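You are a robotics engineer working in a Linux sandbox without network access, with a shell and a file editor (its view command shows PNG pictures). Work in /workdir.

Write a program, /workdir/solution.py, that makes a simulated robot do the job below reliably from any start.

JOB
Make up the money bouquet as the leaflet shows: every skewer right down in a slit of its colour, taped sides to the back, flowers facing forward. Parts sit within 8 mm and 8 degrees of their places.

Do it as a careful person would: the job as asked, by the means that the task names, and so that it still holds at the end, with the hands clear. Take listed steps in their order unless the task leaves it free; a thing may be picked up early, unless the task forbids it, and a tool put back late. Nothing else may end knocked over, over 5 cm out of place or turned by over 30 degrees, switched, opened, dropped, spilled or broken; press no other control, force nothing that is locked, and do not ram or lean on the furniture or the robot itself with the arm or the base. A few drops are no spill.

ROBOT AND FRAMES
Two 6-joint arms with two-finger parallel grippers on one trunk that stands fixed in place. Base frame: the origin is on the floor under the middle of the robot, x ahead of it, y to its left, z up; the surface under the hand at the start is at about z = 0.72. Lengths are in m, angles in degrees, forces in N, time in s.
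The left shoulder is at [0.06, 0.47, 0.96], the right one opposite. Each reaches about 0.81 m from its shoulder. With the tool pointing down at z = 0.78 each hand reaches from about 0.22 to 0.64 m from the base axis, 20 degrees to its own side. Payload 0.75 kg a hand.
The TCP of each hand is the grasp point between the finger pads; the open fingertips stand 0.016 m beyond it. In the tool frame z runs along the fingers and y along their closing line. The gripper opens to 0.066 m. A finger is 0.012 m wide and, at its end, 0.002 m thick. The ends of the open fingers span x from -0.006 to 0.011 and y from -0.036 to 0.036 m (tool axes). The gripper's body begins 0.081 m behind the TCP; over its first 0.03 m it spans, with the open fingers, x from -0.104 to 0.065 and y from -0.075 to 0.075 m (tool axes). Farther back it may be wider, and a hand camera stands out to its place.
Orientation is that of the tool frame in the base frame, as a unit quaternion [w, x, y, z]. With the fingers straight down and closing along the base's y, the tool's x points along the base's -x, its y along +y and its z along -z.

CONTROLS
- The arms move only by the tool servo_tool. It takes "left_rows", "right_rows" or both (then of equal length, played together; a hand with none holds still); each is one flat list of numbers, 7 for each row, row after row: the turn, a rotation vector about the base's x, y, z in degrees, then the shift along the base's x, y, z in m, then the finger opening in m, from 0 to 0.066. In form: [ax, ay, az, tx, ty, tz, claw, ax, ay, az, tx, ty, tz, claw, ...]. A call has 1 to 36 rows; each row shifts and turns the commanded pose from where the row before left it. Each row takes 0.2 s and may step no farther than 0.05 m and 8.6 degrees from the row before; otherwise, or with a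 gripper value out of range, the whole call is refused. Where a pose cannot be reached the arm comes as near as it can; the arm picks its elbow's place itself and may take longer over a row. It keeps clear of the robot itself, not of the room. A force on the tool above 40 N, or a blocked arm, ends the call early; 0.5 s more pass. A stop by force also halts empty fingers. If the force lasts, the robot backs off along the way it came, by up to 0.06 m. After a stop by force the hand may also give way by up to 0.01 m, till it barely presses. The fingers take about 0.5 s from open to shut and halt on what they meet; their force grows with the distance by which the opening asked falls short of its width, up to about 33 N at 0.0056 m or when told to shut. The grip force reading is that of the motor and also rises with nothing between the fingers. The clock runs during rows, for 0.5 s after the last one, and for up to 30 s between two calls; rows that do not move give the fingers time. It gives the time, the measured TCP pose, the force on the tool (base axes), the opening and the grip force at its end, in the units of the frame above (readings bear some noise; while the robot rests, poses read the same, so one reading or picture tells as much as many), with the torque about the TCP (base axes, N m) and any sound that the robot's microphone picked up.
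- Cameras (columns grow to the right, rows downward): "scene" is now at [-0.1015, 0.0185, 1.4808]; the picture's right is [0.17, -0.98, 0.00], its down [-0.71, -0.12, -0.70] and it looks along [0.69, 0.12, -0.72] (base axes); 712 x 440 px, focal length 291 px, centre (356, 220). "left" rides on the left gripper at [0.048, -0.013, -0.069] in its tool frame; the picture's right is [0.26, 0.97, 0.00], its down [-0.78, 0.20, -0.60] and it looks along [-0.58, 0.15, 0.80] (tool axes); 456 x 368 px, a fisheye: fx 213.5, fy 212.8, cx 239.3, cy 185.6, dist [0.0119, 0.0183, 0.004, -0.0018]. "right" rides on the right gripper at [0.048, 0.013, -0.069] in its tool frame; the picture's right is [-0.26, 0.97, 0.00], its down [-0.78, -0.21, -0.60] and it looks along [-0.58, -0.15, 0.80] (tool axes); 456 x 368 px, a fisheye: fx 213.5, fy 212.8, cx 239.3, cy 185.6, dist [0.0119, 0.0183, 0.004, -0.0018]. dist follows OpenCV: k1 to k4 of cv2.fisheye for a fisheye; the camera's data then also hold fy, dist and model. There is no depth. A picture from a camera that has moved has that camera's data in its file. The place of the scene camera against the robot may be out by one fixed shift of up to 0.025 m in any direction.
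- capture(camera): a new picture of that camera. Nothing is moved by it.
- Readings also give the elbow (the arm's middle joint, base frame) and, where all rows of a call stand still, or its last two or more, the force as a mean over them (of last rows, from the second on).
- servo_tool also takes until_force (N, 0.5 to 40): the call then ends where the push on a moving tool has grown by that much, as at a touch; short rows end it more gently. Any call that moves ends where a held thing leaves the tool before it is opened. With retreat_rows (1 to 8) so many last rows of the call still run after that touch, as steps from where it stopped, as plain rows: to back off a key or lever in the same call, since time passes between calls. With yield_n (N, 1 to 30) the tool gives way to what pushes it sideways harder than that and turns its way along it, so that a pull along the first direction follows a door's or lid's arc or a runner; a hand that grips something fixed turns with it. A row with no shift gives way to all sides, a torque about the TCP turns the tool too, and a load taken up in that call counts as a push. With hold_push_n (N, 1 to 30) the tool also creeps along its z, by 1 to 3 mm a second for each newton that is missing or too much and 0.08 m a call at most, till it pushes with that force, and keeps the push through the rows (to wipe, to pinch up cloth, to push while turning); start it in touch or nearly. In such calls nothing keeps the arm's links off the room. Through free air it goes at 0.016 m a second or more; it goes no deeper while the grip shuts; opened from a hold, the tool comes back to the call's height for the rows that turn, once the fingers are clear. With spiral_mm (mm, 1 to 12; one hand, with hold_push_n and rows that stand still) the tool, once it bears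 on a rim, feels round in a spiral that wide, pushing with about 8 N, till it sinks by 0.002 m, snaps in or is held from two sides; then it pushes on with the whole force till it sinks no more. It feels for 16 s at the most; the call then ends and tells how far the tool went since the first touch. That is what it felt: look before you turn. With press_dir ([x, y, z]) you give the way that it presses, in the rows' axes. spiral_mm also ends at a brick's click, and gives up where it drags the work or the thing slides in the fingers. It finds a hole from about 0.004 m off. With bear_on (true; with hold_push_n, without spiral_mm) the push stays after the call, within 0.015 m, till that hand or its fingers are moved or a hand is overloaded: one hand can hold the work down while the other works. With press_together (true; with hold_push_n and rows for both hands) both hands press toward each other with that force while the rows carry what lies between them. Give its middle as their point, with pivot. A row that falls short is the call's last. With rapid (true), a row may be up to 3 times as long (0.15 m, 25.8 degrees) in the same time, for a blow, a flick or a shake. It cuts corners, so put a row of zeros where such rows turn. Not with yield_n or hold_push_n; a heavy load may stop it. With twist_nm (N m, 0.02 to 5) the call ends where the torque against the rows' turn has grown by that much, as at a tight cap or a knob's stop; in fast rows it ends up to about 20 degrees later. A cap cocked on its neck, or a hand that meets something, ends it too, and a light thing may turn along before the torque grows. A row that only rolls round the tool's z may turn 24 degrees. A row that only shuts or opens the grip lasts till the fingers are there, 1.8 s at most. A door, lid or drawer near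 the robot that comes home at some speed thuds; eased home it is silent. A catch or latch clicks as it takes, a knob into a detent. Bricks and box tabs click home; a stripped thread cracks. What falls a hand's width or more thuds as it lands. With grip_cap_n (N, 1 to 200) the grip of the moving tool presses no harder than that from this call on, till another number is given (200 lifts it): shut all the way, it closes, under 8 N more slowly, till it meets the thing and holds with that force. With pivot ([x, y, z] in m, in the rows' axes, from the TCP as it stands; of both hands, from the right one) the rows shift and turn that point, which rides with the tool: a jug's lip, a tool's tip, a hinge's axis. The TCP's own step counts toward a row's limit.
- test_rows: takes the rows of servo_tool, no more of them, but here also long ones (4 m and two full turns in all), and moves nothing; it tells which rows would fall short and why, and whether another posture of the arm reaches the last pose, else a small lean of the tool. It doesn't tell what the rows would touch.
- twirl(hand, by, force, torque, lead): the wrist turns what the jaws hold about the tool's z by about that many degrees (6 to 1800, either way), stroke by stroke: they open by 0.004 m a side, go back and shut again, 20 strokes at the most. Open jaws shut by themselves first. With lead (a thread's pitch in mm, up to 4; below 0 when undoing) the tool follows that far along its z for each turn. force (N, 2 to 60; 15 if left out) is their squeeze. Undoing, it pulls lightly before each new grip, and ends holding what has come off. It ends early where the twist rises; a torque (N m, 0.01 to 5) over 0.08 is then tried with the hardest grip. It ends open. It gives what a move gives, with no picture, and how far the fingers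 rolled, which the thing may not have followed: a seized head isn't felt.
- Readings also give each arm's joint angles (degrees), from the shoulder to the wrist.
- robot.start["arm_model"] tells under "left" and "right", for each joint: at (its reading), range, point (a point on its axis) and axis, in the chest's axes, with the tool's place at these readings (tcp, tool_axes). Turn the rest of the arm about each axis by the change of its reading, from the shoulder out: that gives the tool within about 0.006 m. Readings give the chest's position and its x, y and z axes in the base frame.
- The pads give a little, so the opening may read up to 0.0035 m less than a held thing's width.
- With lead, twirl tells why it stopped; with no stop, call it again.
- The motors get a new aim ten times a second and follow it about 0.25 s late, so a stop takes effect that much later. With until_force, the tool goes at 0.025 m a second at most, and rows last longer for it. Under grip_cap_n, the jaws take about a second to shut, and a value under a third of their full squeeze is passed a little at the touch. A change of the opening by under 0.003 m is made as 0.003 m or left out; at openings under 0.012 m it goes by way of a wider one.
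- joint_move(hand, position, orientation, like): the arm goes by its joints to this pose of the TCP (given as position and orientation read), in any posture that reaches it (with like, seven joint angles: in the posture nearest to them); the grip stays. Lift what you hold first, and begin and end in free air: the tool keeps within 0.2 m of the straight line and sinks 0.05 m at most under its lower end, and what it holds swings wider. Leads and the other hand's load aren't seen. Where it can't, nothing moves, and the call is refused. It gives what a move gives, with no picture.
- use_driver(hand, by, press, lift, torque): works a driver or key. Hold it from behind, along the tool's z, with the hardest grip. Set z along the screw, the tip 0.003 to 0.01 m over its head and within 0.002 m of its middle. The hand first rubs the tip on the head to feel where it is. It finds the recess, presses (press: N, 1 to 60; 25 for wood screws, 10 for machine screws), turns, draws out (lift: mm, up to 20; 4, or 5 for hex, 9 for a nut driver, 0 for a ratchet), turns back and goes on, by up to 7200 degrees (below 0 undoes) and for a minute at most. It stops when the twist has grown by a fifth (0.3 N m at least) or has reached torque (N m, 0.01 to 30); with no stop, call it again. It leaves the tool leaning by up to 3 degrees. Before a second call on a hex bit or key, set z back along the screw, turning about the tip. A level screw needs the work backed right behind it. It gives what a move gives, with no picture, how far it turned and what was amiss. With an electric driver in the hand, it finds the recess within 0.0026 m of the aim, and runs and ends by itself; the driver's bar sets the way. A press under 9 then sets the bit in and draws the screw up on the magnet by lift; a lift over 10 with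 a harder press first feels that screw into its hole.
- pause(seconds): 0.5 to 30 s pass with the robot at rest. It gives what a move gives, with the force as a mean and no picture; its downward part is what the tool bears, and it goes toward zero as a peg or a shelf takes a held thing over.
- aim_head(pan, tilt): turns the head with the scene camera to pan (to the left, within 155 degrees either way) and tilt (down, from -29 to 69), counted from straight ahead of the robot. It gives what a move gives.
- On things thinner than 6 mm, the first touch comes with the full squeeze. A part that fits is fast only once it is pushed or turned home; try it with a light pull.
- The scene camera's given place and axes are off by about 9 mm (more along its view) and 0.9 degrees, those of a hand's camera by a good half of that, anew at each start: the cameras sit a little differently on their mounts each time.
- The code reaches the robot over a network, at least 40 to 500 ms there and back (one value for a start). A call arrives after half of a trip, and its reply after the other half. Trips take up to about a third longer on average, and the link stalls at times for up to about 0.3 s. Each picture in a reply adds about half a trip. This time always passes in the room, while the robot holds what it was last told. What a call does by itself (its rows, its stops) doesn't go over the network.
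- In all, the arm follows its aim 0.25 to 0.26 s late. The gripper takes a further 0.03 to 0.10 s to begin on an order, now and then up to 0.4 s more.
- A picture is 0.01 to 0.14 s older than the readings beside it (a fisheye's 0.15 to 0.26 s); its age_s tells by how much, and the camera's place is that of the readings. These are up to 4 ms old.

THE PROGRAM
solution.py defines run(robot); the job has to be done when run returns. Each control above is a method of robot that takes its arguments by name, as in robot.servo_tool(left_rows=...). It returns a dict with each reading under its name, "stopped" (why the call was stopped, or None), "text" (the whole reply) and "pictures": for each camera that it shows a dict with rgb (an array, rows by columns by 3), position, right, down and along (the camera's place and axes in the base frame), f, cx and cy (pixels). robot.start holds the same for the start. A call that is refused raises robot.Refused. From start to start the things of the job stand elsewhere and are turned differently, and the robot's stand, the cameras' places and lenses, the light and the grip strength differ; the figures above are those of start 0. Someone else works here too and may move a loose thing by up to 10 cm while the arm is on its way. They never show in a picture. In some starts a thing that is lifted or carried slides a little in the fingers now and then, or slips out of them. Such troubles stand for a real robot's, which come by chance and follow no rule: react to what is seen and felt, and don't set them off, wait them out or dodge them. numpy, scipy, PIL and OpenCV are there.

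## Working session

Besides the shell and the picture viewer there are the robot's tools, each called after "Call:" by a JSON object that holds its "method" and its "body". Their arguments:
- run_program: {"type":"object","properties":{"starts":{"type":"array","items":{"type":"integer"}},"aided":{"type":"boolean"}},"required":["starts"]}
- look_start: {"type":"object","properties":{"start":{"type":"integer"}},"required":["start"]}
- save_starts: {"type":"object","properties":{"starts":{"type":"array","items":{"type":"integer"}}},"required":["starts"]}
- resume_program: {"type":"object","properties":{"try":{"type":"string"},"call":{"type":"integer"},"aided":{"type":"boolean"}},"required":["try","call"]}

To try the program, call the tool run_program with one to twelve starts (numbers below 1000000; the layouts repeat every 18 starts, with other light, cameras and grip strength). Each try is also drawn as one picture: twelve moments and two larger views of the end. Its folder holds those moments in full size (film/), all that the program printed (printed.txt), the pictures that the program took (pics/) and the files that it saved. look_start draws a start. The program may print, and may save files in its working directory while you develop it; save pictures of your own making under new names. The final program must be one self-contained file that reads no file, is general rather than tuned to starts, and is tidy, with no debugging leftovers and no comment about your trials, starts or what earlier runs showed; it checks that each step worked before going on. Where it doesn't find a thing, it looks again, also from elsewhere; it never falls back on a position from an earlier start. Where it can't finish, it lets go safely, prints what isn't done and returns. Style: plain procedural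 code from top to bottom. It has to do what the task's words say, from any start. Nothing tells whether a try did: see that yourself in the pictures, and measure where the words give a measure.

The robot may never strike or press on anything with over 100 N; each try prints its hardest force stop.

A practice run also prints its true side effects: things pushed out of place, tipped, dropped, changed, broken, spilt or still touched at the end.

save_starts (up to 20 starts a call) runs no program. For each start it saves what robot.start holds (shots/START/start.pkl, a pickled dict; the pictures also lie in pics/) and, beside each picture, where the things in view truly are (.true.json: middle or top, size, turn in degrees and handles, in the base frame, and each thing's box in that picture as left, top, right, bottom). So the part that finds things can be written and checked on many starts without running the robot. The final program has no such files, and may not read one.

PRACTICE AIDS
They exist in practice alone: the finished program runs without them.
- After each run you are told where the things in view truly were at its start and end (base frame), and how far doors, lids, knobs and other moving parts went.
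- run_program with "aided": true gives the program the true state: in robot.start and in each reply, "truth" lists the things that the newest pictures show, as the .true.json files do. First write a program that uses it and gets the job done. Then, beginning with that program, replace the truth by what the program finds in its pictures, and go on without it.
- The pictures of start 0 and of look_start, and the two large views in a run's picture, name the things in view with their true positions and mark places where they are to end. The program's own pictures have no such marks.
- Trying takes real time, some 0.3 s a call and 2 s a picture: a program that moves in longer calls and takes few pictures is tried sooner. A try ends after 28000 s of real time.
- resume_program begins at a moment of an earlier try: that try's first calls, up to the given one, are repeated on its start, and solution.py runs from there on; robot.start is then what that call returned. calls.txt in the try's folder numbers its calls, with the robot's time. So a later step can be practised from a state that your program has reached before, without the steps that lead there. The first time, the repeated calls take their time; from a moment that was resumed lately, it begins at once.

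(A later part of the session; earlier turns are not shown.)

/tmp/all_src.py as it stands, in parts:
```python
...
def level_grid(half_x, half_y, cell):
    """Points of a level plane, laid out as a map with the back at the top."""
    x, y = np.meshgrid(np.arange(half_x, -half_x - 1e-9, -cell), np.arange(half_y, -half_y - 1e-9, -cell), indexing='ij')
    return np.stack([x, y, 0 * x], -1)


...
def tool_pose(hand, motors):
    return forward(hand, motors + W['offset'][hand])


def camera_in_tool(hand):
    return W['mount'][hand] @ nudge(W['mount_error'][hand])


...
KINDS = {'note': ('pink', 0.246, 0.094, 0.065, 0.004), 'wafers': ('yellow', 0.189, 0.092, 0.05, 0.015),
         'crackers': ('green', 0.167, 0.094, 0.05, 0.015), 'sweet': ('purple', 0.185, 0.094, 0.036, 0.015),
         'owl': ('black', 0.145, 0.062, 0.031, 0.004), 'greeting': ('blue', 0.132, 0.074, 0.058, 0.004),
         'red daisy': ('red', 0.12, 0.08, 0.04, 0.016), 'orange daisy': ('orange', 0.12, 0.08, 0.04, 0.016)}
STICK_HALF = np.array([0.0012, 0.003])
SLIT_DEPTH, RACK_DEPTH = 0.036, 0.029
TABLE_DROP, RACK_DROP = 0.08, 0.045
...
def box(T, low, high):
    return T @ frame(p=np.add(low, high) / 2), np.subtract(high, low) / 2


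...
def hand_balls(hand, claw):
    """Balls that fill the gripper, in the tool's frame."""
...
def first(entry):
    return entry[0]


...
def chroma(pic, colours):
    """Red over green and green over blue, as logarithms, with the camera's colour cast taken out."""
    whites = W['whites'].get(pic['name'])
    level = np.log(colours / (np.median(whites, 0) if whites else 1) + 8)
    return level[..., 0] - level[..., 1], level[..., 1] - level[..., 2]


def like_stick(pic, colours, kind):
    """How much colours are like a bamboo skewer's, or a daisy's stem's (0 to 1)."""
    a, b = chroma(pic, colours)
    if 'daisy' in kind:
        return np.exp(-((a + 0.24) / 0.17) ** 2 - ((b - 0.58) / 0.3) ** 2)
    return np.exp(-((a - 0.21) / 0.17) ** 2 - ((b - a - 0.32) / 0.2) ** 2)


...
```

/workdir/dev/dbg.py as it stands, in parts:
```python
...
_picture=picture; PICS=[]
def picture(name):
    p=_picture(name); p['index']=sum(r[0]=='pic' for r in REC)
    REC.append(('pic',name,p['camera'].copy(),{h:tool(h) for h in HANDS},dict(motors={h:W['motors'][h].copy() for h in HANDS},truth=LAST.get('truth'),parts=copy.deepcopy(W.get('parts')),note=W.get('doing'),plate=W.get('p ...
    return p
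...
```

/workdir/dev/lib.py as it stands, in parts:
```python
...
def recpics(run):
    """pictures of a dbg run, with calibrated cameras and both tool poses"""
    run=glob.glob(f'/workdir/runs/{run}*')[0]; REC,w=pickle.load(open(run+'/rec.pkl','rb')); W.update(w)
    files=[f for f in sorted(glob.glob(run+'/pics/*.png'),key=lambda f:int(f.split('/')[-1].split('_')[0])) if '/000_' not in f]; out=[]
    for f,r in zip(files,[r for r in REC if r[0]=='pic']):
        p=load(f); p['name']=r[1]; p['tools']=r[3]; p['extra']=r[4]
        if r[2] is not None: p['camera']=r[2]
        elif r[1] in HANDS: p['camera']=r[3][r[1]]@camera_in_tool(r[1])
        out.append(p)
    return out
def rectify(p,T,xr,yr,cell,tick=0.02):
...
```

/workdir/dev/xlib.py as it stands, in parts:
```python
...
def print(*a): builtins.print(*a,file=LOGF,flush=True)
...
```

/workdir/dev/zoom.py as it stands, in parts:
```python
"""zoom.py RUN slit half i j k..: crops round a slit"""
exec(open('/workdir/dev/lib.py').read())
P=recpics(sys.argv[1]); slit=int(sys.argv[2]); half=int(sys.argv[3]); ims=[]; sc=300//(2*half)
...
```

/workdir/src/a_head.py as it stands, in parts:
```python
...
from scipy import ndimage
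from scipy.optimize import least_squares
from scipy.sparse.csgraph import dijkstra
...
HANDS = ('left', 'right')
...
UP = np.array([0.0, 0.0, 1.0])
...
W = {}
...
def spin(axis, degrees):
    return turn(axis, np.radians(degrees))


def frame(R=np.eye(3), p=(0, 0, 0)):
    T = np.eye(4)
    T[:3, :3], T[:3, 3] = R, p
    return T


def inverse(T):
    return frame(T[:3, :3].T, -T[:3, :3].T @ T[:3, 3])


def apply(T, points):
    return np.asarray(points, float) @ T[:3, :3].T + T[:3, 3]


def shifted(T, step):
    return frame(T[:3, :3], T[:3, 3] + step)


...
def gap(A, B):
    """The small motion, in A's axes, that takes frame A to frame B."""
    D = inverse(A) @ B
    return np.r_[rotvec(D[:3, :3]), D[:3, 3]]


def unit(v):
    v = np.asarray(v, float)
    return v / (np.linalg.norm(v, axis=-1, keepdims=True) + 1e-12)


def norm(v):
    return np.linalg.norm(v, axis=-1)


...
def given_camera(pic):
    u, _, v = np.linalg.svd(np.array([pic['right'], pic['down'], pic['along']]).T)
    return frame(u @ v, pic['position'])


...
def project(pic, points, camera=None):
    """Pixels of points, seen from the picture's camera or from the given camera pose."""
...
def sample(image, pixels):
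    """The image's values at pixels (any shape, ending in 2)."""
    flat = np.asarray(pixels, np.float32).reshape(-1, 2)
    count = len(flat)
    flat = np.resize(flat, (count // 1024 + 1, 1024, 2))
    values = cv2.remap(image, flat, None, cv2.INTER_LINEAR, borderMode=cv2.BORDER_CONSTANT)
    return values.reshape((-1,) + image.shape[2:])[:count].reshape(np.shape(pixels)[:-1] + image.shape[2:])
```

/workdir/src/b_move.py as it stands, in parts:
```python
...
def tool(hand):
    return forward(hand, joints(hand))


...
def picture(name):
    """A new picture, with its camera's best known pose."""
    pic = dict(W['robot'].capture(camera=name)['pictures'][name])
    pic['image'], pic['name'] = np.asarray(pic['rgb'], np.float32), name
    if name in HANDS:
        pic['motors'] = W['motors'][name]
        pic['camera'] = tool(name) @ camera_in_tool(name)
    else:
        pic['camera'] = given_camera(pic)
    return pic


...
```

View /workdir/pics/z.png

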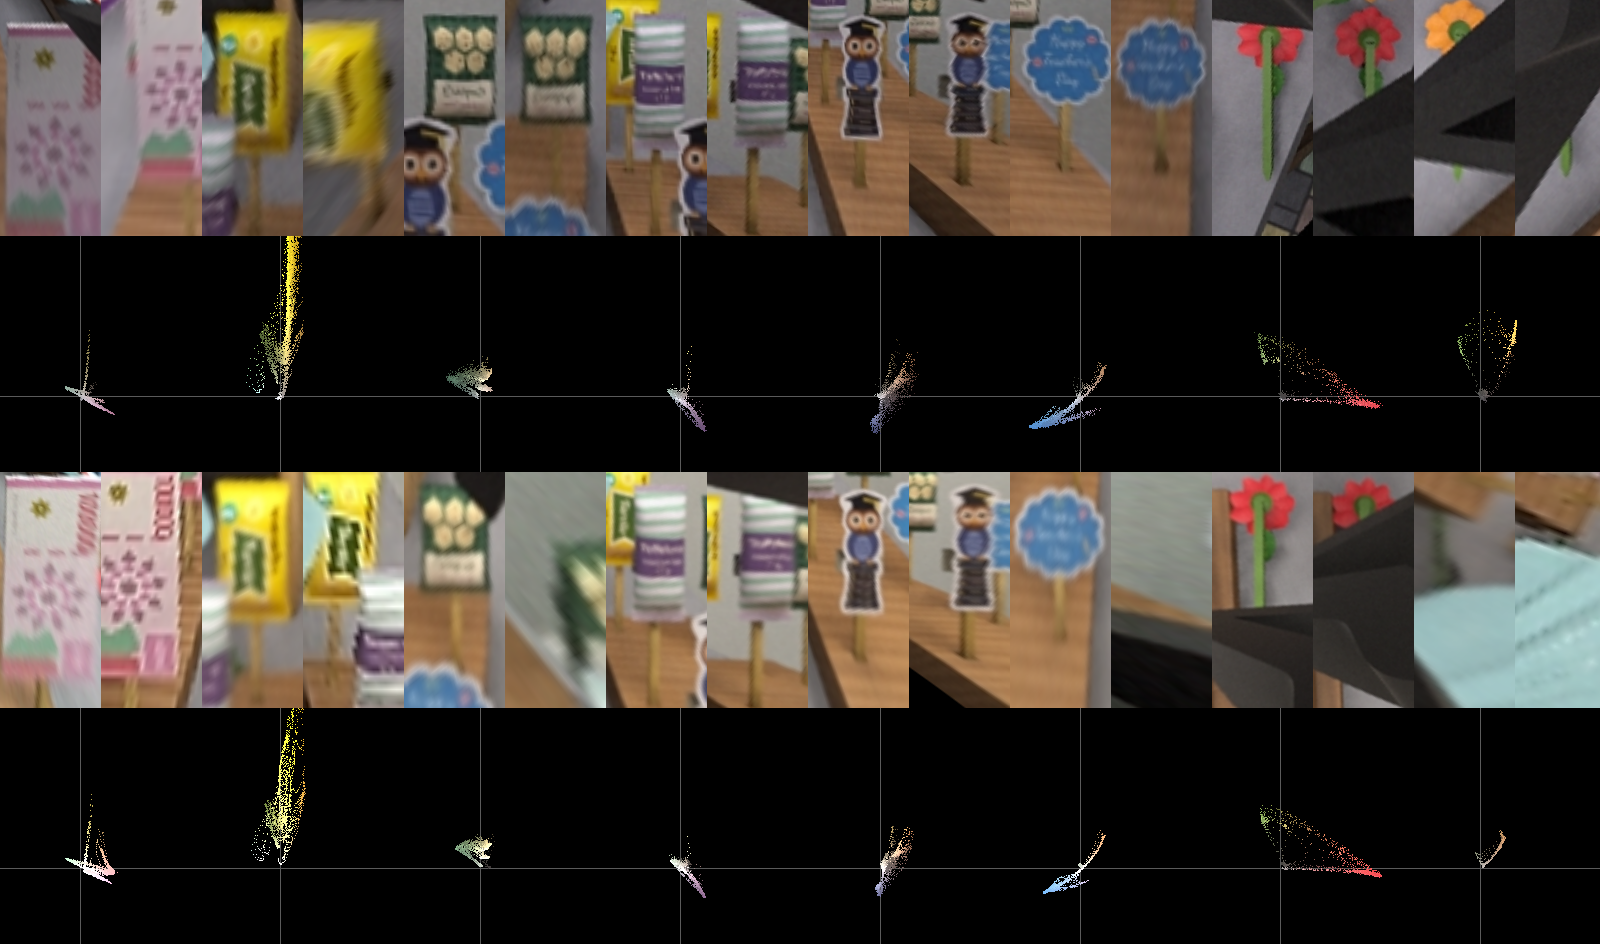

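```bash
cd /workdir && cat > src/h_find.py <<'EOF'


# ---------------------------------------------------------------- finding the parts

# Each kind's telling colour (see chroma), its spread, and the stretch of the part that shows it.
TINTS = {'note': (0.22, -0.08, 0.15, 0.15, 0.13, 0.2), 'wafers': (0.12, 1.7, 0.17, 0.8, 0.1, 0.18),
         'crackers': (-0.3, 0.2, 0.16, 0.14, 0.096, 0.165), 'sweet': (0.25, -0.37, 0.14, 0.14, 0.12, 0.145),
         'owl': (-0.08, -0.36, 0.13, 0.14, 0.095, 0.115), 'greeting': (-0.47, -0.33, 0.2, 0.14, 0.085, 0.125),
         'red daisy': (1.05, -0.08, 0.35, 0.22, 0.08, 0.12), 'orange daisy': (0.43, 0.9, 0.16, 0.33, 0.08, 0.12)}
WOOD = (0.34, 0.33, 0.16, 0.14)


def like_tint(pic, colours, tint):
    a, b = chroma(pic, colours)
    return np.float32(np.exp(-((a - tint[0]) / tint[2]) ** 2 - ((b - tint[1]) / tint[3]) ** 2))


def in_frame(pic, points):
    """Which points lie in the picture, and not behind the camera's own fingers."""
    pixels, (rows, columns) = project(pic, points), pic['image'].shape[:2]
    ahead = unit(points - pic['camera'][:3, 3]) @ pic['camera'][:3, 2] > 0.5
    inside = (pixels > 0).all(-1) & (pixels < (columns - 1, rows - 1)).all(-1)
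    return ahead & inside & (sample(pic['open'], pixels) > 0.5)


def table_grid(cell, height):
    return apply(W['plate'], level_grid(0.28, 0.48, cell) + (0, 0, height))


def upright_sticks(pictures):
    """Places, at the racks' height, where views from several sides all show an upright skewer."""
    grid, views = table_grid(0.002, -RACK_DROP).reshape(-1, 3), []
    for pic in pictures:
        like = np.float32(like_stick(pic, pic['image'], 'note'))
        stripes = np.maximum(cv2.GaussianBlur(like, (0, 0), 1.2) - cv2.GaussianBlur(like, (0, 0), 5), 0)
        votes = np.mean([np.minimum(sample(stripes, project(pic, grid + UP * z)) / 0.12, 1) for z in (0.008, 0.017, 0.026)], 0)
        way = grid - pic['camera'][:3, 3]
        slant = norm(way[:, :2]) / norm(way)
        views.append([votes ** 2 * slant * (way @ pic['camera'][:3, 2] > 0), unit(way[:, :2]), pic['camera'][:2, 3]])
    found = []
    while len(found) < 16:
        xx, yy, xy = [sum(votes * way[:, i] * way[:, j] for votes, way, _ in views) for i, j in ((0, 0), (1, 1), (0, 1))]
        crossing = (xx + yy) / 2 - np.hypot((xx - yy) / 2, xy)
        best = crossing.argmax()
        if crossing[best] < 0.08:
            break
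        found.append((grid[best], crossing[best]))
        for view in views:
            aside = abs((grid[:, :2] - view[2]) @ (view[1][best] @ ((0, 1), (-1, 0))))
            view[0] = view[0] * np.where(aside < 0.007, 0.25, 1) * (norm(grid - grid[best]) > 0.025)
    return found


def body_match(kind, T, pictures):
    """How well the pictures show a kind's colour where a part at pose T would have it."""
    y, z = np.meshgrid(np.linspace(-0.42, 0.42, 9) * KINDS[kind][3], np.linspace(*TINTS[kind][4:], 9))
    points, shares = apply(T, np.stack([0 * y + STICK_HALF[0] - KINDS[kind][4] / 2, y, z], -1)), [(0, 0.5)]
    for pic in pictures:
        way, seen = points[4, 4] - pic['camera'][:3, 3], in_frame(pic, points)
        if unit(way) @ T[:3, 0] > 0.3 and seen.mean() > 0.5:
            like = like_tint(pic, sample(pic['image'], project(pic, points[seen])), TINTS[kind])
            shares.append((like.mean(), unit(way) @ T[:3, 0] * 0.3 / norm(way)))
    return np.average([share for share, _ in shares], weights=[weight for _, weight in shares])


def standing_parts(pictures, kinds):
    """Poses for parts of these kinds that stand in racks; None for each that is not seen."""
    sticks = [(frame(W['plate'][:3, :3], spot - UP * RACK_DEPTH), strength) for spot, strength in upright_sticks(pictures)]
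    match = {kind: [np.sqrt(body_match(kind, T, pictures)) for T, _ in sticks] for kind in set(kinds)}
    score = np.array([match[kind] for kind in kinds]) * [min(strength / 0.4, 1) ** 0.5 for _, strength in sticks]
    poses = [None] * len(kinds)
    for row, column in zip(*linear_sum_assignment(score, maximize=True)):
        if score[row, column] > 0.15:
            poses[row] = sticks[column][0]
    return poses


def rack_boxes(pictures, spots):
    """Boxes for the wooden racks in which skewers stand at these places."""
    cell = 0.004
    grid, wood, seen = table_grid(cell, -RACK_DROP), 0, 0.1
    for pic in pictures:
        way = grid - pic['camera'][:3, 3]
        weight = in_frame(pic, grid) * np.maximum(-unit(way)[..., 2], 0) ** 2 * 0.3 / norm(way)
        wood = wood + weight * (like_tint(pic, sample(pic['image'], project(pic, grid)), WOOD) > 0.25)
        seen = seen + weight
    solid = ndimage.binary_opening(ndimage.binary_closing(wood / seen > 0.45, iterations=3), iterations=3)
    patches, flat, boxes = ndimage.label(solid)[0], apply(inverse(W['plate']), grid), []
    spots = apply(inverse(W['plate']), np.reshape(spots, (-1, 3)))
    for side in (-1, 1):
        own = spots[spots[:, 1] * side > 0]
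        near = np.unique(patches[cdist(flat.reshape(-1, 3), own).min(1, initial=1).reshape(solid.shape) < 0.02])
        points = np.vstack([flat[np.isin(patches, near[near > 0])], own - 0.018, own + 0.018])
        if len(points):
            boxes.append(box(W['plate'], (*points[:, :2].min(0) - cell, -0.1), (*points[:, :2].max(0) + cell, -RACK_DROP)))
    return boxes


def colour_spots(pictures, kind):
    """Places low over the table where views from several sides show a kind's colour, best first."""
    grid = np.concatenate([table_grid(0.008, z).reshape(-1, 3) for z in np.arange(0.008 - TABLE_DROP, 0.03, 0.012)])
    crossing = np.zeros((len(grid), 3, 3))
    for pic in pictures:
        like, way = like_tint(pic, pic['image'], TINTS[kind]), grid - pic['camera'][:3, 3]
        pixels = project(pic, grid)
        size = np.clip(np.log2(0.008 * pic['f'] / norm(way)), 1, 4)
        votes = sum(sample(cv2.GaussianBlur(like, (0, 0), 2 ** k), pixels) * np.maximum(1 - abs(size - k), 0) for k in (1, 2, 3, 4))
        hit = (votes > 0.08) & (way @ pic['camera'][:3, 2] > 0)
        crossing[hit] += votes[hit, None, None] * (np.eye(3) - unit(way[hit])[:, :, None] * unit(way[hit])[:, None])
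    score, spots = np.linalg.eigvalsh(crossing)[:, 0], []
    score[norm(apply(inverse(W['plate']), grid) / (0.045, 0.06, 0.02)) < 1] = 0
    while len(spots) < 3 and score.max() > 0.04:
        spots.append((grid[score.argmax()], score.max()))
        score[norm(grid - spots[-1][0]) < 0.05] = 0
    return spots


def lying_pose(pictures, kind, centre):
    """How well a skewer is seen to run out from a body at centre, and the part's pose for the best direction."""
    _, length, body, _, _ = KINDS[kind]
    reach, best = (length + body) / 2, (0, None)
    heading, pitch = [v.ravel() for v in np.meshgrid(np.arange(0, 360, 3), np.arange(-24, 25, 8))]
    R = spin(2, heading) @ spin(1, -90 + pitch)
    line = centre + UP * 0.005 + R[:, None, :, 2] * (np.linspace(0.004, body - 0.01, 12) - reach)[:, None]
    score, seen = 0, 0.5
    for pic in pictures:
        like = np.float32(like_stick(pic, pic['image'], kind))
        stripes = cv2.dilate(cv2.GaussianBlur(like, (0, 0), 1.5) - cv2.GaussianBlur(like, (0, 0), 9), np.ones((5, 5)))
        weight = in_frame(pic, line) * 0.3 / norm(centre - pic['camera'][:3, 3])
        score, seen = score + weight * np.clip(sample(stripes, project(pic, line)), 0, 0.3), seen + weight
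    score = (score / seen).mean(1) * (1 - abs(pitch) / 200) * (line[:, 0, 2] > W['plate'][2, 3] - TABLE_DROP - 0.008)
    best = score.argmax()
    return score[best], frame(R[best], centre + UP * 0.005 - reach * R[best, :, 2])
EOF
python3 - <<'EOF'
p='/workdir/src/a_head.py'; s=open(p).read()
s=s.replace("from scipy.optimize import least_squares","from scipy.optimize import least_squares, linear_sum_assignment")
open(p,'w').write(s)
p='/workdir/src/b_move.py'; s=open(p).read()
s=s.replace('''        pic['camera'] = tool(name) @ camera_in_tool(name)
''','''        pic['camera'] = tool(name) @ camera_in_tool(name)
        pic['open'] = unhidden(pic, name, W['reply'][name + '_opening'])
''').replace('''        pic['camera'] = given_camera(pic)
''','''        pic['camera'], pic['open'] = given_camera(pic), np.ones(pic['image'].shape[:2], np.float32)
''')
s=s.replace('''def picture(name):''','''def unhidden(pic, hand, claw):
    """A mask of the picture that leaves out the hand's own fingers."""
    mask, balls, camera = np.ones(pic['image'].shape[:2], np.float32), hand_balls(hand, claw)[:42], camera_in_tool(hand)
    for centre, radius in zip(project(pic, balls[:, :3], camera), pic['f'] * balls[:, 3] / norm(balls[:, :3] - camera[:3, 3])):
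        cv2.circle(mask, (int(centre[0]), int(centre[1])), int(radius * 1.15), 0, -1)
    return mask


def picture(name):''')
open(p,'w').write(s)
p='/workdir/dev/lib.py'; s=open(p).read()
s=s.replace("        out.append(p)\n","        p['open']=unhidden(p,r[1],(r[4].get('claws') or {}).get(r[1],0.04)) if r[1] in HANDS else np.ones(p['image'].shape[:2],np.float32)\n        out.append(p)\n")
s+='''
def true_parts(P):
    """true parts at the start, in the calibrated frame"""
    tr={}
    for p in P[::-1]:
        for t in p['extra'].get('truth') or []:
            if 'carton' not in t['name']: tr[t['name'],tuple(np.round(t['centre'],2)) if 'note' in t['name'] else 0]=t
    foot=[t for t in tr.values() if t['name'].startswith('wrapped')][0]['centre']; off=W['plate'][:3,3]-(foot[0]-0.049,foot[1],0.797)
    parts=[q for q in map(true_part,tr.values()) if q]
    for q in parts: q['pose']=shifted(q['pose'],off)
    return parts
'''
open(p,'w').write(s)
p='/workdir/dev/dbg.py'; s=open(p).read()
s=s.replace("dict(motors={h:W['motors'][h].copy() for h in HANDS},","dict(claws={h:W['reply'][h+'_opening'] for h in HANDS},motors={h:W['motors'][h].copy() for h in HANDS},")
open(p,'w').write(s)
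EOF
git -C /workdir status >/dev/null 2>&1; mv src/h_handle.py src/i_handle.py
cat > dev/sv.py <<'EOF'
"""sv.py RUN: survey detection against truth"""
exec(open('/workdir/dev/lib.py').read()); np.set_printoptions(precision=0)
for run in sys.argv[1:]:
    P=recpics(run); n=next((i for i,p in enumerate(P) if p['extra'].get('parts')),len(P)); P=P[:n]; tp=true_parts(P); pics=[p for p in P if p['name']!='scene']
    for p in pics: p['camera']=tool_pose(p['name'],p['extra']['motors'][p['name']])@camera_in_tool(p['name'])
    t0=time.time(); st=upright_sticks(pics); print(run,len(pics),'%.1fs'%(time.time()-t0))
    for spot,s in st:
        q=min(tp,key=lambda q:norm(q['pose'][:2,3]-spot[:2])); T=frame(W['plate'][:3,:3],spot-UP*RACK_DEPTH)
        print(' %.2f'%s,(spot-W['plate'][:3,3])[:2]*1000,q['kind'],(spot-q['pose'][:3,3])[:2]*1000,np.array([100*body_match(k,T,pics)**0.5 for k in list(KINDS)[:6]]))
    kinds=['note']*5+list(KINDS)[1:6]; poses=standing_parts(pics,kinds)
    print([None if T is None else round(1000*min(norm(q['pose'][:2,3]-T[:2,3]) for q in tp if q['kind']==k)) for k,T in zip(kinds,poses)])
    for T,h in rack_boxes(pics,[T[:3,3]+UP*RACK_DEPTH for T in poses if T is not None]): c=apply(inverse(W['plate']),T[:3,3]); print('rack',(c-h)[:2]*1000,(c+h)[:2]*1000)
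    for k in list(KINDS)[6:]:
        t0=time.time(); q=next((q for q in tp if q['kind']==k),None)
        for spot,s in colour_spots(pics,k):
            sc,T=lying_pose(pics,k,spot); print(k,'%.2f stem %.2f'%(s,sc),q and (spot-apply(q['pose'],(-0.006,0,0.1)))*1000,q and np.r_[np.degrees(gap(q['pose'],T)[:3]),gap(q['pose'],T)[3:]*1000],'%.1fs'%(time.time()-t0))
EOF
OPENBLAS_NUM_THREADS=1 python3 dev/sv.py 016_start0 016_start7
```

```text
016_start0 28 2.7s
 1.75 [ -65. -226.] owl [-3. -1.] [29. 10.  8.  3. 49. 21.]
 1.20 [ -25. -300.] greeting [-3.  0.] [23.  7.  5.  2. 17. 64.]
 1.15 [  15. -228.] sweet [-2. -3.] [30.  8. 12. 63.  3.  0.]
 1.03 [  57. -304.] crackers [-1. -4.] [23. 11. 30. 18.  4.  0.]
 1.02 [-143.  238.] note [0. 3.] [68.  5. 27.  9.  1.  0.]
 0.92 [  97. -226.] wafers [ 0. -1.] [18. 47. 15.  8.  3.  3.]
 0.65 [ 97. 234.] note [ 0. -1.] [65.  6. 22.  6.  4.  3.]
 0.44 [-21. 238.] note [2. 3.] [72.  6. 27. 11.  1.  0.]
 0.39 [ 35. 280.] note [-2. -0.] [76.  8. 18. 11.  1.  0.]
 0.38 [  61. -254.] crackers [ 3. 46.] [25. 17. 10. 34.  4.  1.]
 0.35 [ -4. -30.] orange daisy [103. 138.] [ 8.  4. 16.  4.  4.  5.]
 0.30 [ 203. -219.] wafers [106.   6.] [15. 19. 14.  0.  4.  4.]
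 0.29 [  67. -210.] wafers [-30.  15.] [10. 36. 12.  6.  3.  3.]
 0.26 [-246.  147.] note [-102.  -88.] [0. 0. 0. 0. 0. 0.]
 0.23 [225. 201.] note [128. -34.] [15.  6. 16.  1.  4.  5.]
 0.20 [-154.  -72.] orange daisy [-48.  97.] [24. 15.  9.  9.  5.  0.]
[2, 3, 490, 1, 4, 1, 4, 3, 3, 3]
rack [-172. -328.] [ 120. -176.]
rack [-168.  188.] [118. 312.]
red daisy 1.27 stem 0.25 [ 8. -4. -3.] [-10.   0.  -0.  -4.  -8.   1.] 0.4s
red daisy 0.11 stem 0.16 [ 8. 28. 45.] [ -4.  24.  -1.   3. -10.  37.] 0.5s
red daisy 0.06 stem 0.02 [160. 179.  57.] [121.   9.  17.  28. 159. 379.] 0.6s
orange daisy 0.81 stem 0.27 [ 4.  5. -3.] [-8.  0. -0. -4. -7.  2.] 0.4s
orange daisy 0.09 stem 0.18 [ 4. 21. 45.] [-11.  24.  -2.   3.  -0.  24.] 0.5s
orange daisy 0.07 stem 0.07 [ 260. -131.   93.] [   7.   -8.   -0.  105.  122. -268.] 0.6s
016_start7 27 2.2s
 1.19 [  16. -228.] sweet [-1. -3.] [30.  9.  7. 52.  2.  1.]
 1.15 [ -66. -223.] owl [-4.  2.] [28. 10.  6.  1. 37. 13.]
 0.94 [  55. -304.] crackers [-3. -4.] [20. 12. 26. 21.  2.  0.]
 0.92 [102. 237.] note [6. 2.] [69.  6. 25.  7.  2.  2.]
 0.90 [ -27. -300.] greeting [-5.  0.] [18.  9.  4.  1. 15. 54.]
 0.73 [  98. -231.] wafers [ 1. -6.] [14. 36. 19.  0.  2.  2.]
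 0.72 [-138.  237.] note [6. 2.] [53.  6. 29.  9.  1.  0.]
 0.61 [ 109. -175.] wafers [12. 50.] [16. 10. 21.  0.  4.  3.]
 0.54 [ 198. -224.] orange daisy [ 10. -93.] [17. 14. 19.  0.  4.  3.]
 0.53 [  72. -215.] wafers [-25.  10.] [12. 28. 16.  0.  3.  2.]
 0.43 [-18. 238.] note [6. 3.] [74.  7. 25.  8.  1.  0.]
 0.43 [-80. 277.] note [ 4. -3.] [65.  6. 18.  9.  1.  0.]
 0.40 [253. 132.] note [ 157. -103.] [21.  5. 19.  1.  4.  4.]
 0.40 [-213.  116.] note [ -70. -119.] [36.  7.  5.  1.  4.  0.]
 0.31 [-228.  468.] note [-145.  188.] [0. 0. 0. 0. 0. 0.]
 0.31 [  66. -253.] wafers [-31. -28.] [24. 19.  9. 22.  2.  1.]
[6, 5, 6, 6, 138, 6, 5, 3, 5, 5]
rack [-168. -328.] [ 122. -180.]
rack [-236.   92.] [122. 304.]
red daisy 1.07 stem 0.22 [15. -0. -3.] [-11.   0.  -0.  -4.  -4.   1.] 0.4s
red daisy 0.24 stem 0.15 [-1. -8. 45.] [-2. 24. -0.  3. -4.  1.] 0.5s
orange daisy 0.26 stem 0.10 [-22. -23.  93.] [ 91. -19. -19. 132.  99. 134.] 0.4s
orange daisy 0.07 stem 0.03 [-56. 681.  45.] [  -1.   16.   -0.   16.  377. -565.] 0.5s
```

```bash
cd /workdir && wc -l src/*.py dev/*.py && cat src/a_head.py src/b_move.py
```

```text
   212 src/a_head.py
   182 src/b_move.py
   157 src/c_plate.py
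   208 src/d_room.py
   195 src/e_route.py
   147 src/f_look.py
   166 src/g_stick.py
   133 src/h_find.py
   120 src/i_handle.py
     1 dev/cals.py
    33 dev/cam.py
    91 dev/dbg.py
    22 dev/e1.py
    26 dev/e2.py
    28 dev/e3.py
    16 dev/finds.py
    38 dev/kin.py
    85 dev/lib.py
    19 dev/mont.py
    10 dev/mv.py
    12 dev/pv.py
     2 dev/st.py
     7 dev/state.py
     6 dev/stops.py
    16 dev/sv.py
    28 dev/t1.py
    15 dev/t10.py
    23 dev/t11.py
    26 dev/t2.py
    19 dev/t3.py
    58 dev/t4.py
    70 dev/t5.py
    23 dev/t6.py
    27 dev/t7.py
    24 dev/t8.py
    10 dev/t9.py
    11 dev/u1.py
     8 dev/u10.py
     6 dev/u11.py
     9 dev/u12.py
    14 dev/u2.py
    15 dev/u3.py
    10 dev/u4.py
    31 dev/u5.py
     6 dev/u6.py
     8 dev/u7.py
     6 dev/u8.py
    24 dev/u9.py
    16 dev/v1.py
    22 dev/v2.py
     9 dev/v3.py
    13 dev/v4.py
    18 dev/v5.py
    14 dev/v6.py
    10 dev/v7.py
    24 dev/x1.py
    32 dev/x2.py
    24 dev/x3.py
    31 dev/x4.py
    18 dev/x5.py
     9 dev/x6.py
    14 dev/x7.py
    36 dev/x8.py
    19 dev/x9.py
    94 dev/xlib.py
    12 dev/zoom.py
  2818 total
"""Make up the money bouquet: every skewer goes, face forward, into the slit of its colour."""
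from itertools import product

import cv2
import numpy as np
from scipy import ndimage
from scipy.optimize import least_squares, linear_sum_assignment
from scipy.sparse.csgraph import dijkstra
from scipy.spatial import cKDTree
from scipy.spatial.distance import cdist
from scipy.spatial.transform import Rotation

HANDS = ('left', 'right')
SIDE = {'left': 1.0, 'right': -1.0}
OTHER = {'left': 'right', 'right': 'left'}
UP = np.array([0.0, 0.0, 1.0])
RANDOM = np.random.default_rng(1)

# Everything that is learnt while the program runs.
W = {}


class Trouble(Exception):
    """A step did not work out."""


# ---------------------------------------------------------------- geometry

def turn(axis, angle):
    """Rotation(s) by angle (radians) about x, y or z (axis 0, 1, 2)."""
    angle = np.asarray(angle, float)
    i, j = (axis + 1) % 3, (axis + 2) % 3
    R = np.zeros(angle.shape + (3, 3))
    R[..., axis, axis] = 1
    R[..., i, i] = R[..., j, j] = np.cos(angle)
    R[..., j, i] = np.sin(angle)
    R[..., i, j] = -R[..., j, i]
    return R


def spin(axis, degrees):
    return turn(axis, np.radians(degrees))


def frame(R=np.eye(3), p=(0, 0, 0)):
    T = np.eye(4)
    T[:3, :3], T[:3, 3] = R, p
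    return T


def inverse(T):
    return frame(T[:3, :3].T, -T[:3, :3].T @ T[:3, 3])


def apply(T, points):
    return np.asarray(points, float) @ T[:3, :3].T + T[:3, 3]


def shifted(T, step):
    return frame(T[:3, :3], T[:3, 3] + step)


def nudge(x):
    """The frame of a small motion: rotation vector, then shift."""
    return frame(cv2.Rodrigues(np.array(x[:3], float))[0], x[3:6])


def rotvec(R):
    return Rotation.from_matrix(R).as_rotvec()


def gap(A, B):
    """The small motion, in A's axes, that takes frame A to frame B."""
    D = inverse(A) @ B
    return np.r_[rotvec(D[:3, :3]), D[:3, 3]]


def unit(v):
    v = np.asarray(v, float)
    return v / (np.linalg.norm(v, axis=-1, keepdims=True) + 1e-12)


def norm(v):
    return np.linalg.norm(v, axis=-1)


# ---------------------------------------------------------------- arms

UPPER_ARM, FOREARM, HAND_LENGTH = np.array([0.06, 0, 0.3]), 0.3, 0.1996
JOINT_LOW = np.radians([-170, -98, 20, -168, -100, -168])
JOINT_HIGH = np.radians([170, 64, 170, 168, 120, 168])
LEAST_BEND = np.radians(12)
LEVEL = np.array([[0, 0, 1.0], [0, 1, 0], [-1, 0, 0]])


def shoulder(hand):
    return np.array([0.06, 0.47 * SIDE[hand], 0.96])


def links(hand, q):
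    """Tool rotation, TCP, wrist, elbow and the crook of the upper arm, for one or many postures."""
    q, s = np.asarray(q), SIDE[hand]
    upper = turn(2, -s * q[..., 0]) @ turn(1, q[..., 1])
    fore = upper @ turn(1, q[..., 2] - np.pi / 2)
    palm = fore @ turn(0, -s * q[..., 3]) @ turn(1, q[..., 4]) @ turn(0, -s * q[..., 5])
    elbow = shoulder(hand) + upper @ UPPER_ARM
    wrist = elbow + FOREARM * fore[..., 0]
    return palm @ LEVEL, wrist + HAND_LENGTH * palm[..., 0], wrist, elbow, elbow - UPPER_ARM[0] * upper[..., 0]


def forward(hand, q):
    return frame(*links(hand, q)[:2])


def solve(hand, T, bend):
    """The posture with the wrist bent this way (1 or -1) that gives a tool pose; None beyond the arm's length."""
    s, upper = SIDE[hand], norm(UPPER_ARM)
    palm = T[:3, :3] @ LEVEL.T
    w = T[:3, 3] - HAND_LENGTH * palm[:, 0] - shoulder(hand)
    d = norm(w)
    if not 0.05 < d < upper + FOREARM - 1e-4:
        return None
    heading, rise = np.arctan2(w[1], w[0]), np.arctan2(w[2], np.hypot(w[0], w[1]))
    a = np.arccos((upper ** 2 + d * d - FOREARM ** 2) / (2 * upper * d))
    b = np.arccos((FOREARM ** 2 + d * d - upper ** 2) / (2 * FOREARM * d))
    q2 = np.pi / 2 - rise - a - np.arctan2(UPPER_ARM[0], UPPER_ARM[2])
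    M = (turn(2, heading) @ turn(1, b - rise)).T @ palm
    return np.array([-s * heading, q2, b - rise + np.pi / 2 - q2, -s * np.arctan2(bend * M[1, 0], -bend * M[2, 0]),
                     bend * np.arccos(np.clip(M[0, 0], -1, 1)), -s * np.arctan2(bend * M[0, 1], bend * M[0, 2])])


def in_range(hand, q):
    """Whether postures lie well within the joints' ranges, with the wrist not straight."""
    motor = q - W['offset'][hand]
    return np.all((motor > JOINT_LOW) & (motor < JOINT_HIGH), -1) & (abs(motor[..., 4]) > LEAST_BEND)


def posture(hand, T, bend):
    """The posture for a tool pose, or None if the arm cannot take it."""
    q = solve(hand, T, bend)
    return q if q is not None and in_range(hand, q) and (q[4] - W['offset'][hand][4]) * bend > 0 else None


def aimed(heading, pitch, roll=0.0):
    """Tool rotation: fingers towards heading, pitched down; at roll 0 the camera is under them."""
    return spin(2, heading) @ spin(1, pitch) @ spin(0, roll) @ LEVEL


def read_pose(reply, hand):
    w, x, y, z = reply[hand + '_orientation']
    return frame(Rotation.from_quat([x, y, z, w]).as_matrix(), reply[hand + '_position'])


def read_joints(reply, hand):
    """The motors' angles, refined with the more finely given TCP position."""
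    q = np.radians(np.delete(reply[hand + '_joint angles'], 2))
    tcp = links(hand, np.vstack([q, q + 1e-5 * np.eye(6)]))[1]
    J = (tcp[1:] - tcp[0]).T / 1e-5
    return q + J.T @ np.linalg.solve(J @ J.T + 0.05 * np.eye(3), reply[hand + '_position'] - tcp[0])


# ---------------------------------------------------------------- cameras

def given_camera(pic):
    u, _, v = np.linalg.svd(np.array([pic['right'], pic['down'], pic['along']]).T)
    return frame(u @ v, pic['position'])


def lens_factor(pic, angle):
    k, a2 = pic['dist'], angle * angle
    return 1 + a2 * (k[0] + a2 * (k[1] + a2 * (k[2] + a2 * k[3])))


def project(pic, points, camera=None):
    """Pixels of points, seen from the picture's camera or from the given camera pose."""
    camera = pic['camera'] if camera is None else camera
    P = (np.asarray(points, float) - camera[:3, 3]) @ camera[:3, :3]
    if pic.get('dist') is None:
        scale = 1 / np.maximum(P[..., 2], 1e-3)
    else:
        r = np.hypot(P[..., 0], P[..., 1]) + 1e-12
        angle = np.arctan2(r, P[..., 2])
        scale = angle * lens_factor(pic, np.minimum(angle, 1.6)) / r
    return np.stack([pic['cx'] + pic['f'] * scale * P[..., 0],
                     pic['cy'] + pic.get('fy', pic['f']) * scale * P[..., 1]], -1)


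def rays(pic, pixels):
    """Unit directions, in the base frame, through pixels."""
    pixels = np.asarray(pixels, float)
    x, y = (pixels[..., 0] - pic['cx']) / pic['f'], (pixels[..., 1] - pic['cy']) / pic.get('fy', pic['f'])
    r = np.hypot(x, y) + 1e-12
    angle = np.arctan(r)
    if pic.get('dist') is not None:
        for _ in range(8):
            angle = r / lens_factor(pic, angle)
    return np.stack([np.sin(angle) * x / r, np.sin(angle) * y / r, np.cos(angle)], -1) @ pic['camera'][:3, :3].T


def on_level(pic, pixels, height):
    """Where the rays through pixels meet a level plane."""
    d, origin = rays(pic, pixels), pic['camera'][:3, 3]
    return origin + d * ((height - origin[2]) / np.minimum(d[..., 2], -1e-3))[..., None]


def sample(image, pixels):
    """The image's values at pixels (any shape, ending in 2)."""
    flat = np.asarray(pixels, np.float32).reshape(-1, 2)
    count = len(flat)
    flat = np.resize(flat, (count // 1024 + 1, 1024, 2))
    values = cv2.remap(image, flat, None, cv2.INTER_LINEAR, borderMode=cv2.BORDER_CONSTANT)
    return values.reshape((-1,) + image.shape[2:])[:count].reshape(np.shape(pixels)[:-1] + image.shape[2:])


# ---------------------------------------------------------------- moving

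JOINT_STIFFNESS = np.array([80, 80, 80, 50, 40, 40])


def take_reply(reply):
    W['reply'] = reply
    for hand in HANDS:
        W['motors'][hand] = read_joints(reply, hand)


def joints(hand):
    """The arm's true posture."""
    return W['motors'][hand] + W['offset'][hand]


def tool(hand):
    return forward(hand, joints(hand))


def command_for(hand, q, way):
    """The command that brings the arm to rest at posture q when its joints come from the given ways.

    The arm's weight bends the joints from their commands, and friction holds them back.
    """
    _, _, wrist, elbow, _ = links(hand, q)
    outward = turn(2, -SIDE[hand] * q[0])[:, 0]
    sag = np.array([0, (2.2 * wrist + 0.5 * elbow - 2.7 * shoulder(hand)) @ outward, 2.1 * (wrist - elbow) @ outward, 0, 0, 0])
    friction = np.array([0.15, max(0.3, 0.75 * sag[1]), 0.5, 0.22, 0.25, 0.2])
    return q - W['offset'][hand] + np.radians(friction * way - sag) + W['trim'][hand]


def play(hand, commands, claw=None, rest=1, **options):
    """Run through joint commands as rows; False if the robot stopped or fell short."""
    claw = W['claw'][hand] if claw is None else claw
    poses = [forward(hand, q) for q in [W['command'][hand]] + list(commands)]
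    rows = [[*np.degrees(rotvec(B[:3, :3] @ A[:3, :3].T)), *(B[:3, 3] - A[:3, 3]), claw] for A, B in zip(poses, poses[1:])]
    rows += [[0, 0, 0, 0, 0, 0, claw]] * rest
    W['claw'][hand] = claw
    for first in range(0, len(rows), 36):
        flat = [float(value) for row in rows[first:first + 36] for value in row]
        reply = W['robot'].servo_tool(**{hand + '_rows': flat}, **options)
        take_reply(reply)
        if reply['stopped'] or any('out of reach' in key for key in reply):
            W['command'][hand] = W['motors'][hand]
            by_joints(hand, joints(hand))
            return False
    if len(commands):
        W['command'][hand] = commands[-1]
    return True


def by_joints(hand, q):
    """Go by the joints to a nearby posture. Unlike rows, this passes a straight wrist and sets the command afresh."""
    W['trim'][hand], W['way'][hand] = np.zeros(6), np.zeros(6)
    command = command_for(hand, q, 0)
    T = forward(hand, command)
    try:
        take_reply(W['robot'].joint_move(hand=hand, position=T[:3, 3].tolist(),
                                         orientation=np.roll(Rotation.from_matrix(T[:3, :3]).as_quat(), 1).tolist(),
                                         like=np.degrees(np.insert(command, 2, 0)).tolist()))
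    except W['robot'].Refused:
        return False
    W['command'][hand] = W['motors'][hand] if W['reply']['stopped'] else command
    return not W['reply']['stopped']


def divide(hand, path, step):
    """Postures along a path, so close together that the tool goes no farther than step from one to the next."""
    out = [path[0]]
    for a, b in zip(path, path[1:]):
        R, tcp = links(hand, np.linspace(a, b, 9))[:2]
        angle = norm(rotvec(R[1:] @ R[:-1].transpose(0, 2, 1))).max() * 8
        count = int(max(norm(np.diff(tcp, axis=0)).max() * 8 / step, angle / (step * 3), abs(b - a).max() / (step * 4))) + 1
        out += list(np.linspace(a, b, count + 1)[1:])
    return out


def lead_for(hand, q, force):
    """By how much the soft joints' commands must lead for the TCP to exert this force."""
    tcp = links(hand, np.vstack([q, q + 1e-5 * np.eye(6)]))[1]
    return (tcp[1:] - tcp[0]) @ force / 1e-5 / JOINT_STIFFNESS


def follow(hand, path, step=0.03, learn=0.7, force=np.zeros(3), **options):
    """Move from the present posture through the postures of path, allowing for friction and sag."""
    before = joints(hand)
    path, way, commands = divide(hand, [before] + list(path), step), W['way'][hand], []
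    for a, b in zip(path, path[1:]):
        way = np.where(abs(b - a) > 2e-4, np.sign(b - a), way)
        commands.append(command_for(hand, b, way) + lead_for(hand, b, force))
    if not play(hand, divide(hand, [W['command'][hand]] + commands, 0.042)[1:], **options):
        return False
    W['way'][hand] = way
    W['trim'][hand] = np.clip(W['trim'][hand] + learn * (path[-1] - joints(hand)), -0.035, 0.035)
    return True


def straight(hand, q, T):
    """Postures that take the tool from posture q in a straight line to T; None if some are out of reach."""
    start = forward(hand, q)
    d = gap(start, T)
    count = int(max(norm(d[3:]) / 0.01, norm(d[:3]) / 0.06)) + 1
    path = [posture(hand, start @ nudge(d * (k + 1) / count), np.sign(q[4])) for k in range(count)]
    if any(p is None for p in path) or abs(np.diff([q] + path, axis=0)).max() > 0.6:
        return None
    return path


def glide(hand, T, step=0.012, **options):
    path = straight(hand, joints(hand), T)
    if path is None:
        raise Trouble('out of reach')
    return follow(hand, path, step, **options)


def creep(hand, step, point=(0, 0, 0), twist=(0, 0, 0)):
    """Shift the command by a small step and turn it about a point of the tool, both in the base's axes."""
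    old = W['command'][hand]
    C = forward(hand, old)
    R = nudge([*twist, 0, 0, 0])[:3, :3] @ C[:3, :3]
    new = solve(hand, frame(R, apply(C, point) + step - R @ point), np.sign(old[4]))
    if new is None or abs(new - old).max() > 0.5:
        raise Trouble('out of reach')
    if not play(hand, divide(hand, [old, new], 0.004)[1:], rest=0):
        raise Trouble('the hand met something')
    W['trim'][hand] = np.clip(W['trim'][hand] + new - command_for(hand, joints(hand), W['way'][hand]), -0.02, 0.02)


def home_in(hand, T, heading, distances, point=(0, 0, 0), within=0.001):
    """Bring a point of the tool to its place in pose T by way of stops at these distances before it; gives the miss.

    The joints' friction stays the same as long as they keep going one way, so each step can correct the last.
    """
    for stop in (*distances, 0, 0, 0, 0):
        miss = apply(T, point) - stop * heading - apply(tool(hand), point)
        along = miss @ heading
        if not stop and norm(miss - along * heading) < within and along < 1.5 * within:
            break
        creep(hand, 0.8 * (miss - along * heading) + 0.9 * max(along, 0.3 * along) * heading, point,
              rotvec(T[:3, :3] @ tool(hand)[:3, :3].T) * (0.7 if stop > 0.005 else 0))
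    return apply(tool(hand), point) - apply(T, point)


def grip(hand, opening, **options):
    """Set the fingers; gives the opening that they come to."""
    play(hand, [], opening, rest=3, **options)
    return W['reply'][hand + '_opening']


def unhidden(pic, hand, claw):
    """A mask of the picture that leaves out the hand's own fingers."""
    mask, balls, camera = np.ones(pic['image'].shape[:2], np.float32), hand_balls(hand, claw)[:42], camera_in_tool(hand)
    for centre, radius in zip(project(pic, balls[:, :3], camera), pic['f'] * balls[:, 3] / norm(balls[:, :3] - camera[:3, 3])):
        cv2.circle(mask, (int(centre[0]), int(centre[1])), int(radius * 1.15), 0, -1)
    return mask


def picture(name):
    """A new picture, with its camera's best known pose."""
    pic = dict(W['robot'].capture(camera=name)['pictures'][name])
    pic['image'], pic['name'] = np.asarray(pic['rgb'], np.float32), name
    if name in HANDS:
        pic['motors'] = W['motors'][name]
        pic['camera'] = tool(name) @ camera_in_tool(name)
        pic['open'] = unhidden(pic, name, W['reply'][name + '_opening'])
    else:
        pic['camera'], pic['open'] = given_camera(pic), np.ones(pic['image'].shape[:2], np.float32)
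    return pic


def wake(robot):
    """Set up what is known from the first readings."""
    W.update(robot=robot, views=[], parts=[], racks=[], motors={}, whites={hand: [] for hand in HANDS})
    take_reply(robot.start)
    W['claw'] = {hand: 0.066 for hand in HANDS}
    for key in ('offset', 'mount_error', 'trim', 'way'):
        W[key] = {hand: np.zeros(6) for hand in HANDS}
    W['command'] = {hand: command_for(hand, joints(hand), 0) for hand in HANDS}
    W['mount'] = {hand: inverse(tool(hand)) @ given_camera(robot.start['pictures'][hand]) for hand in HANDS}
```

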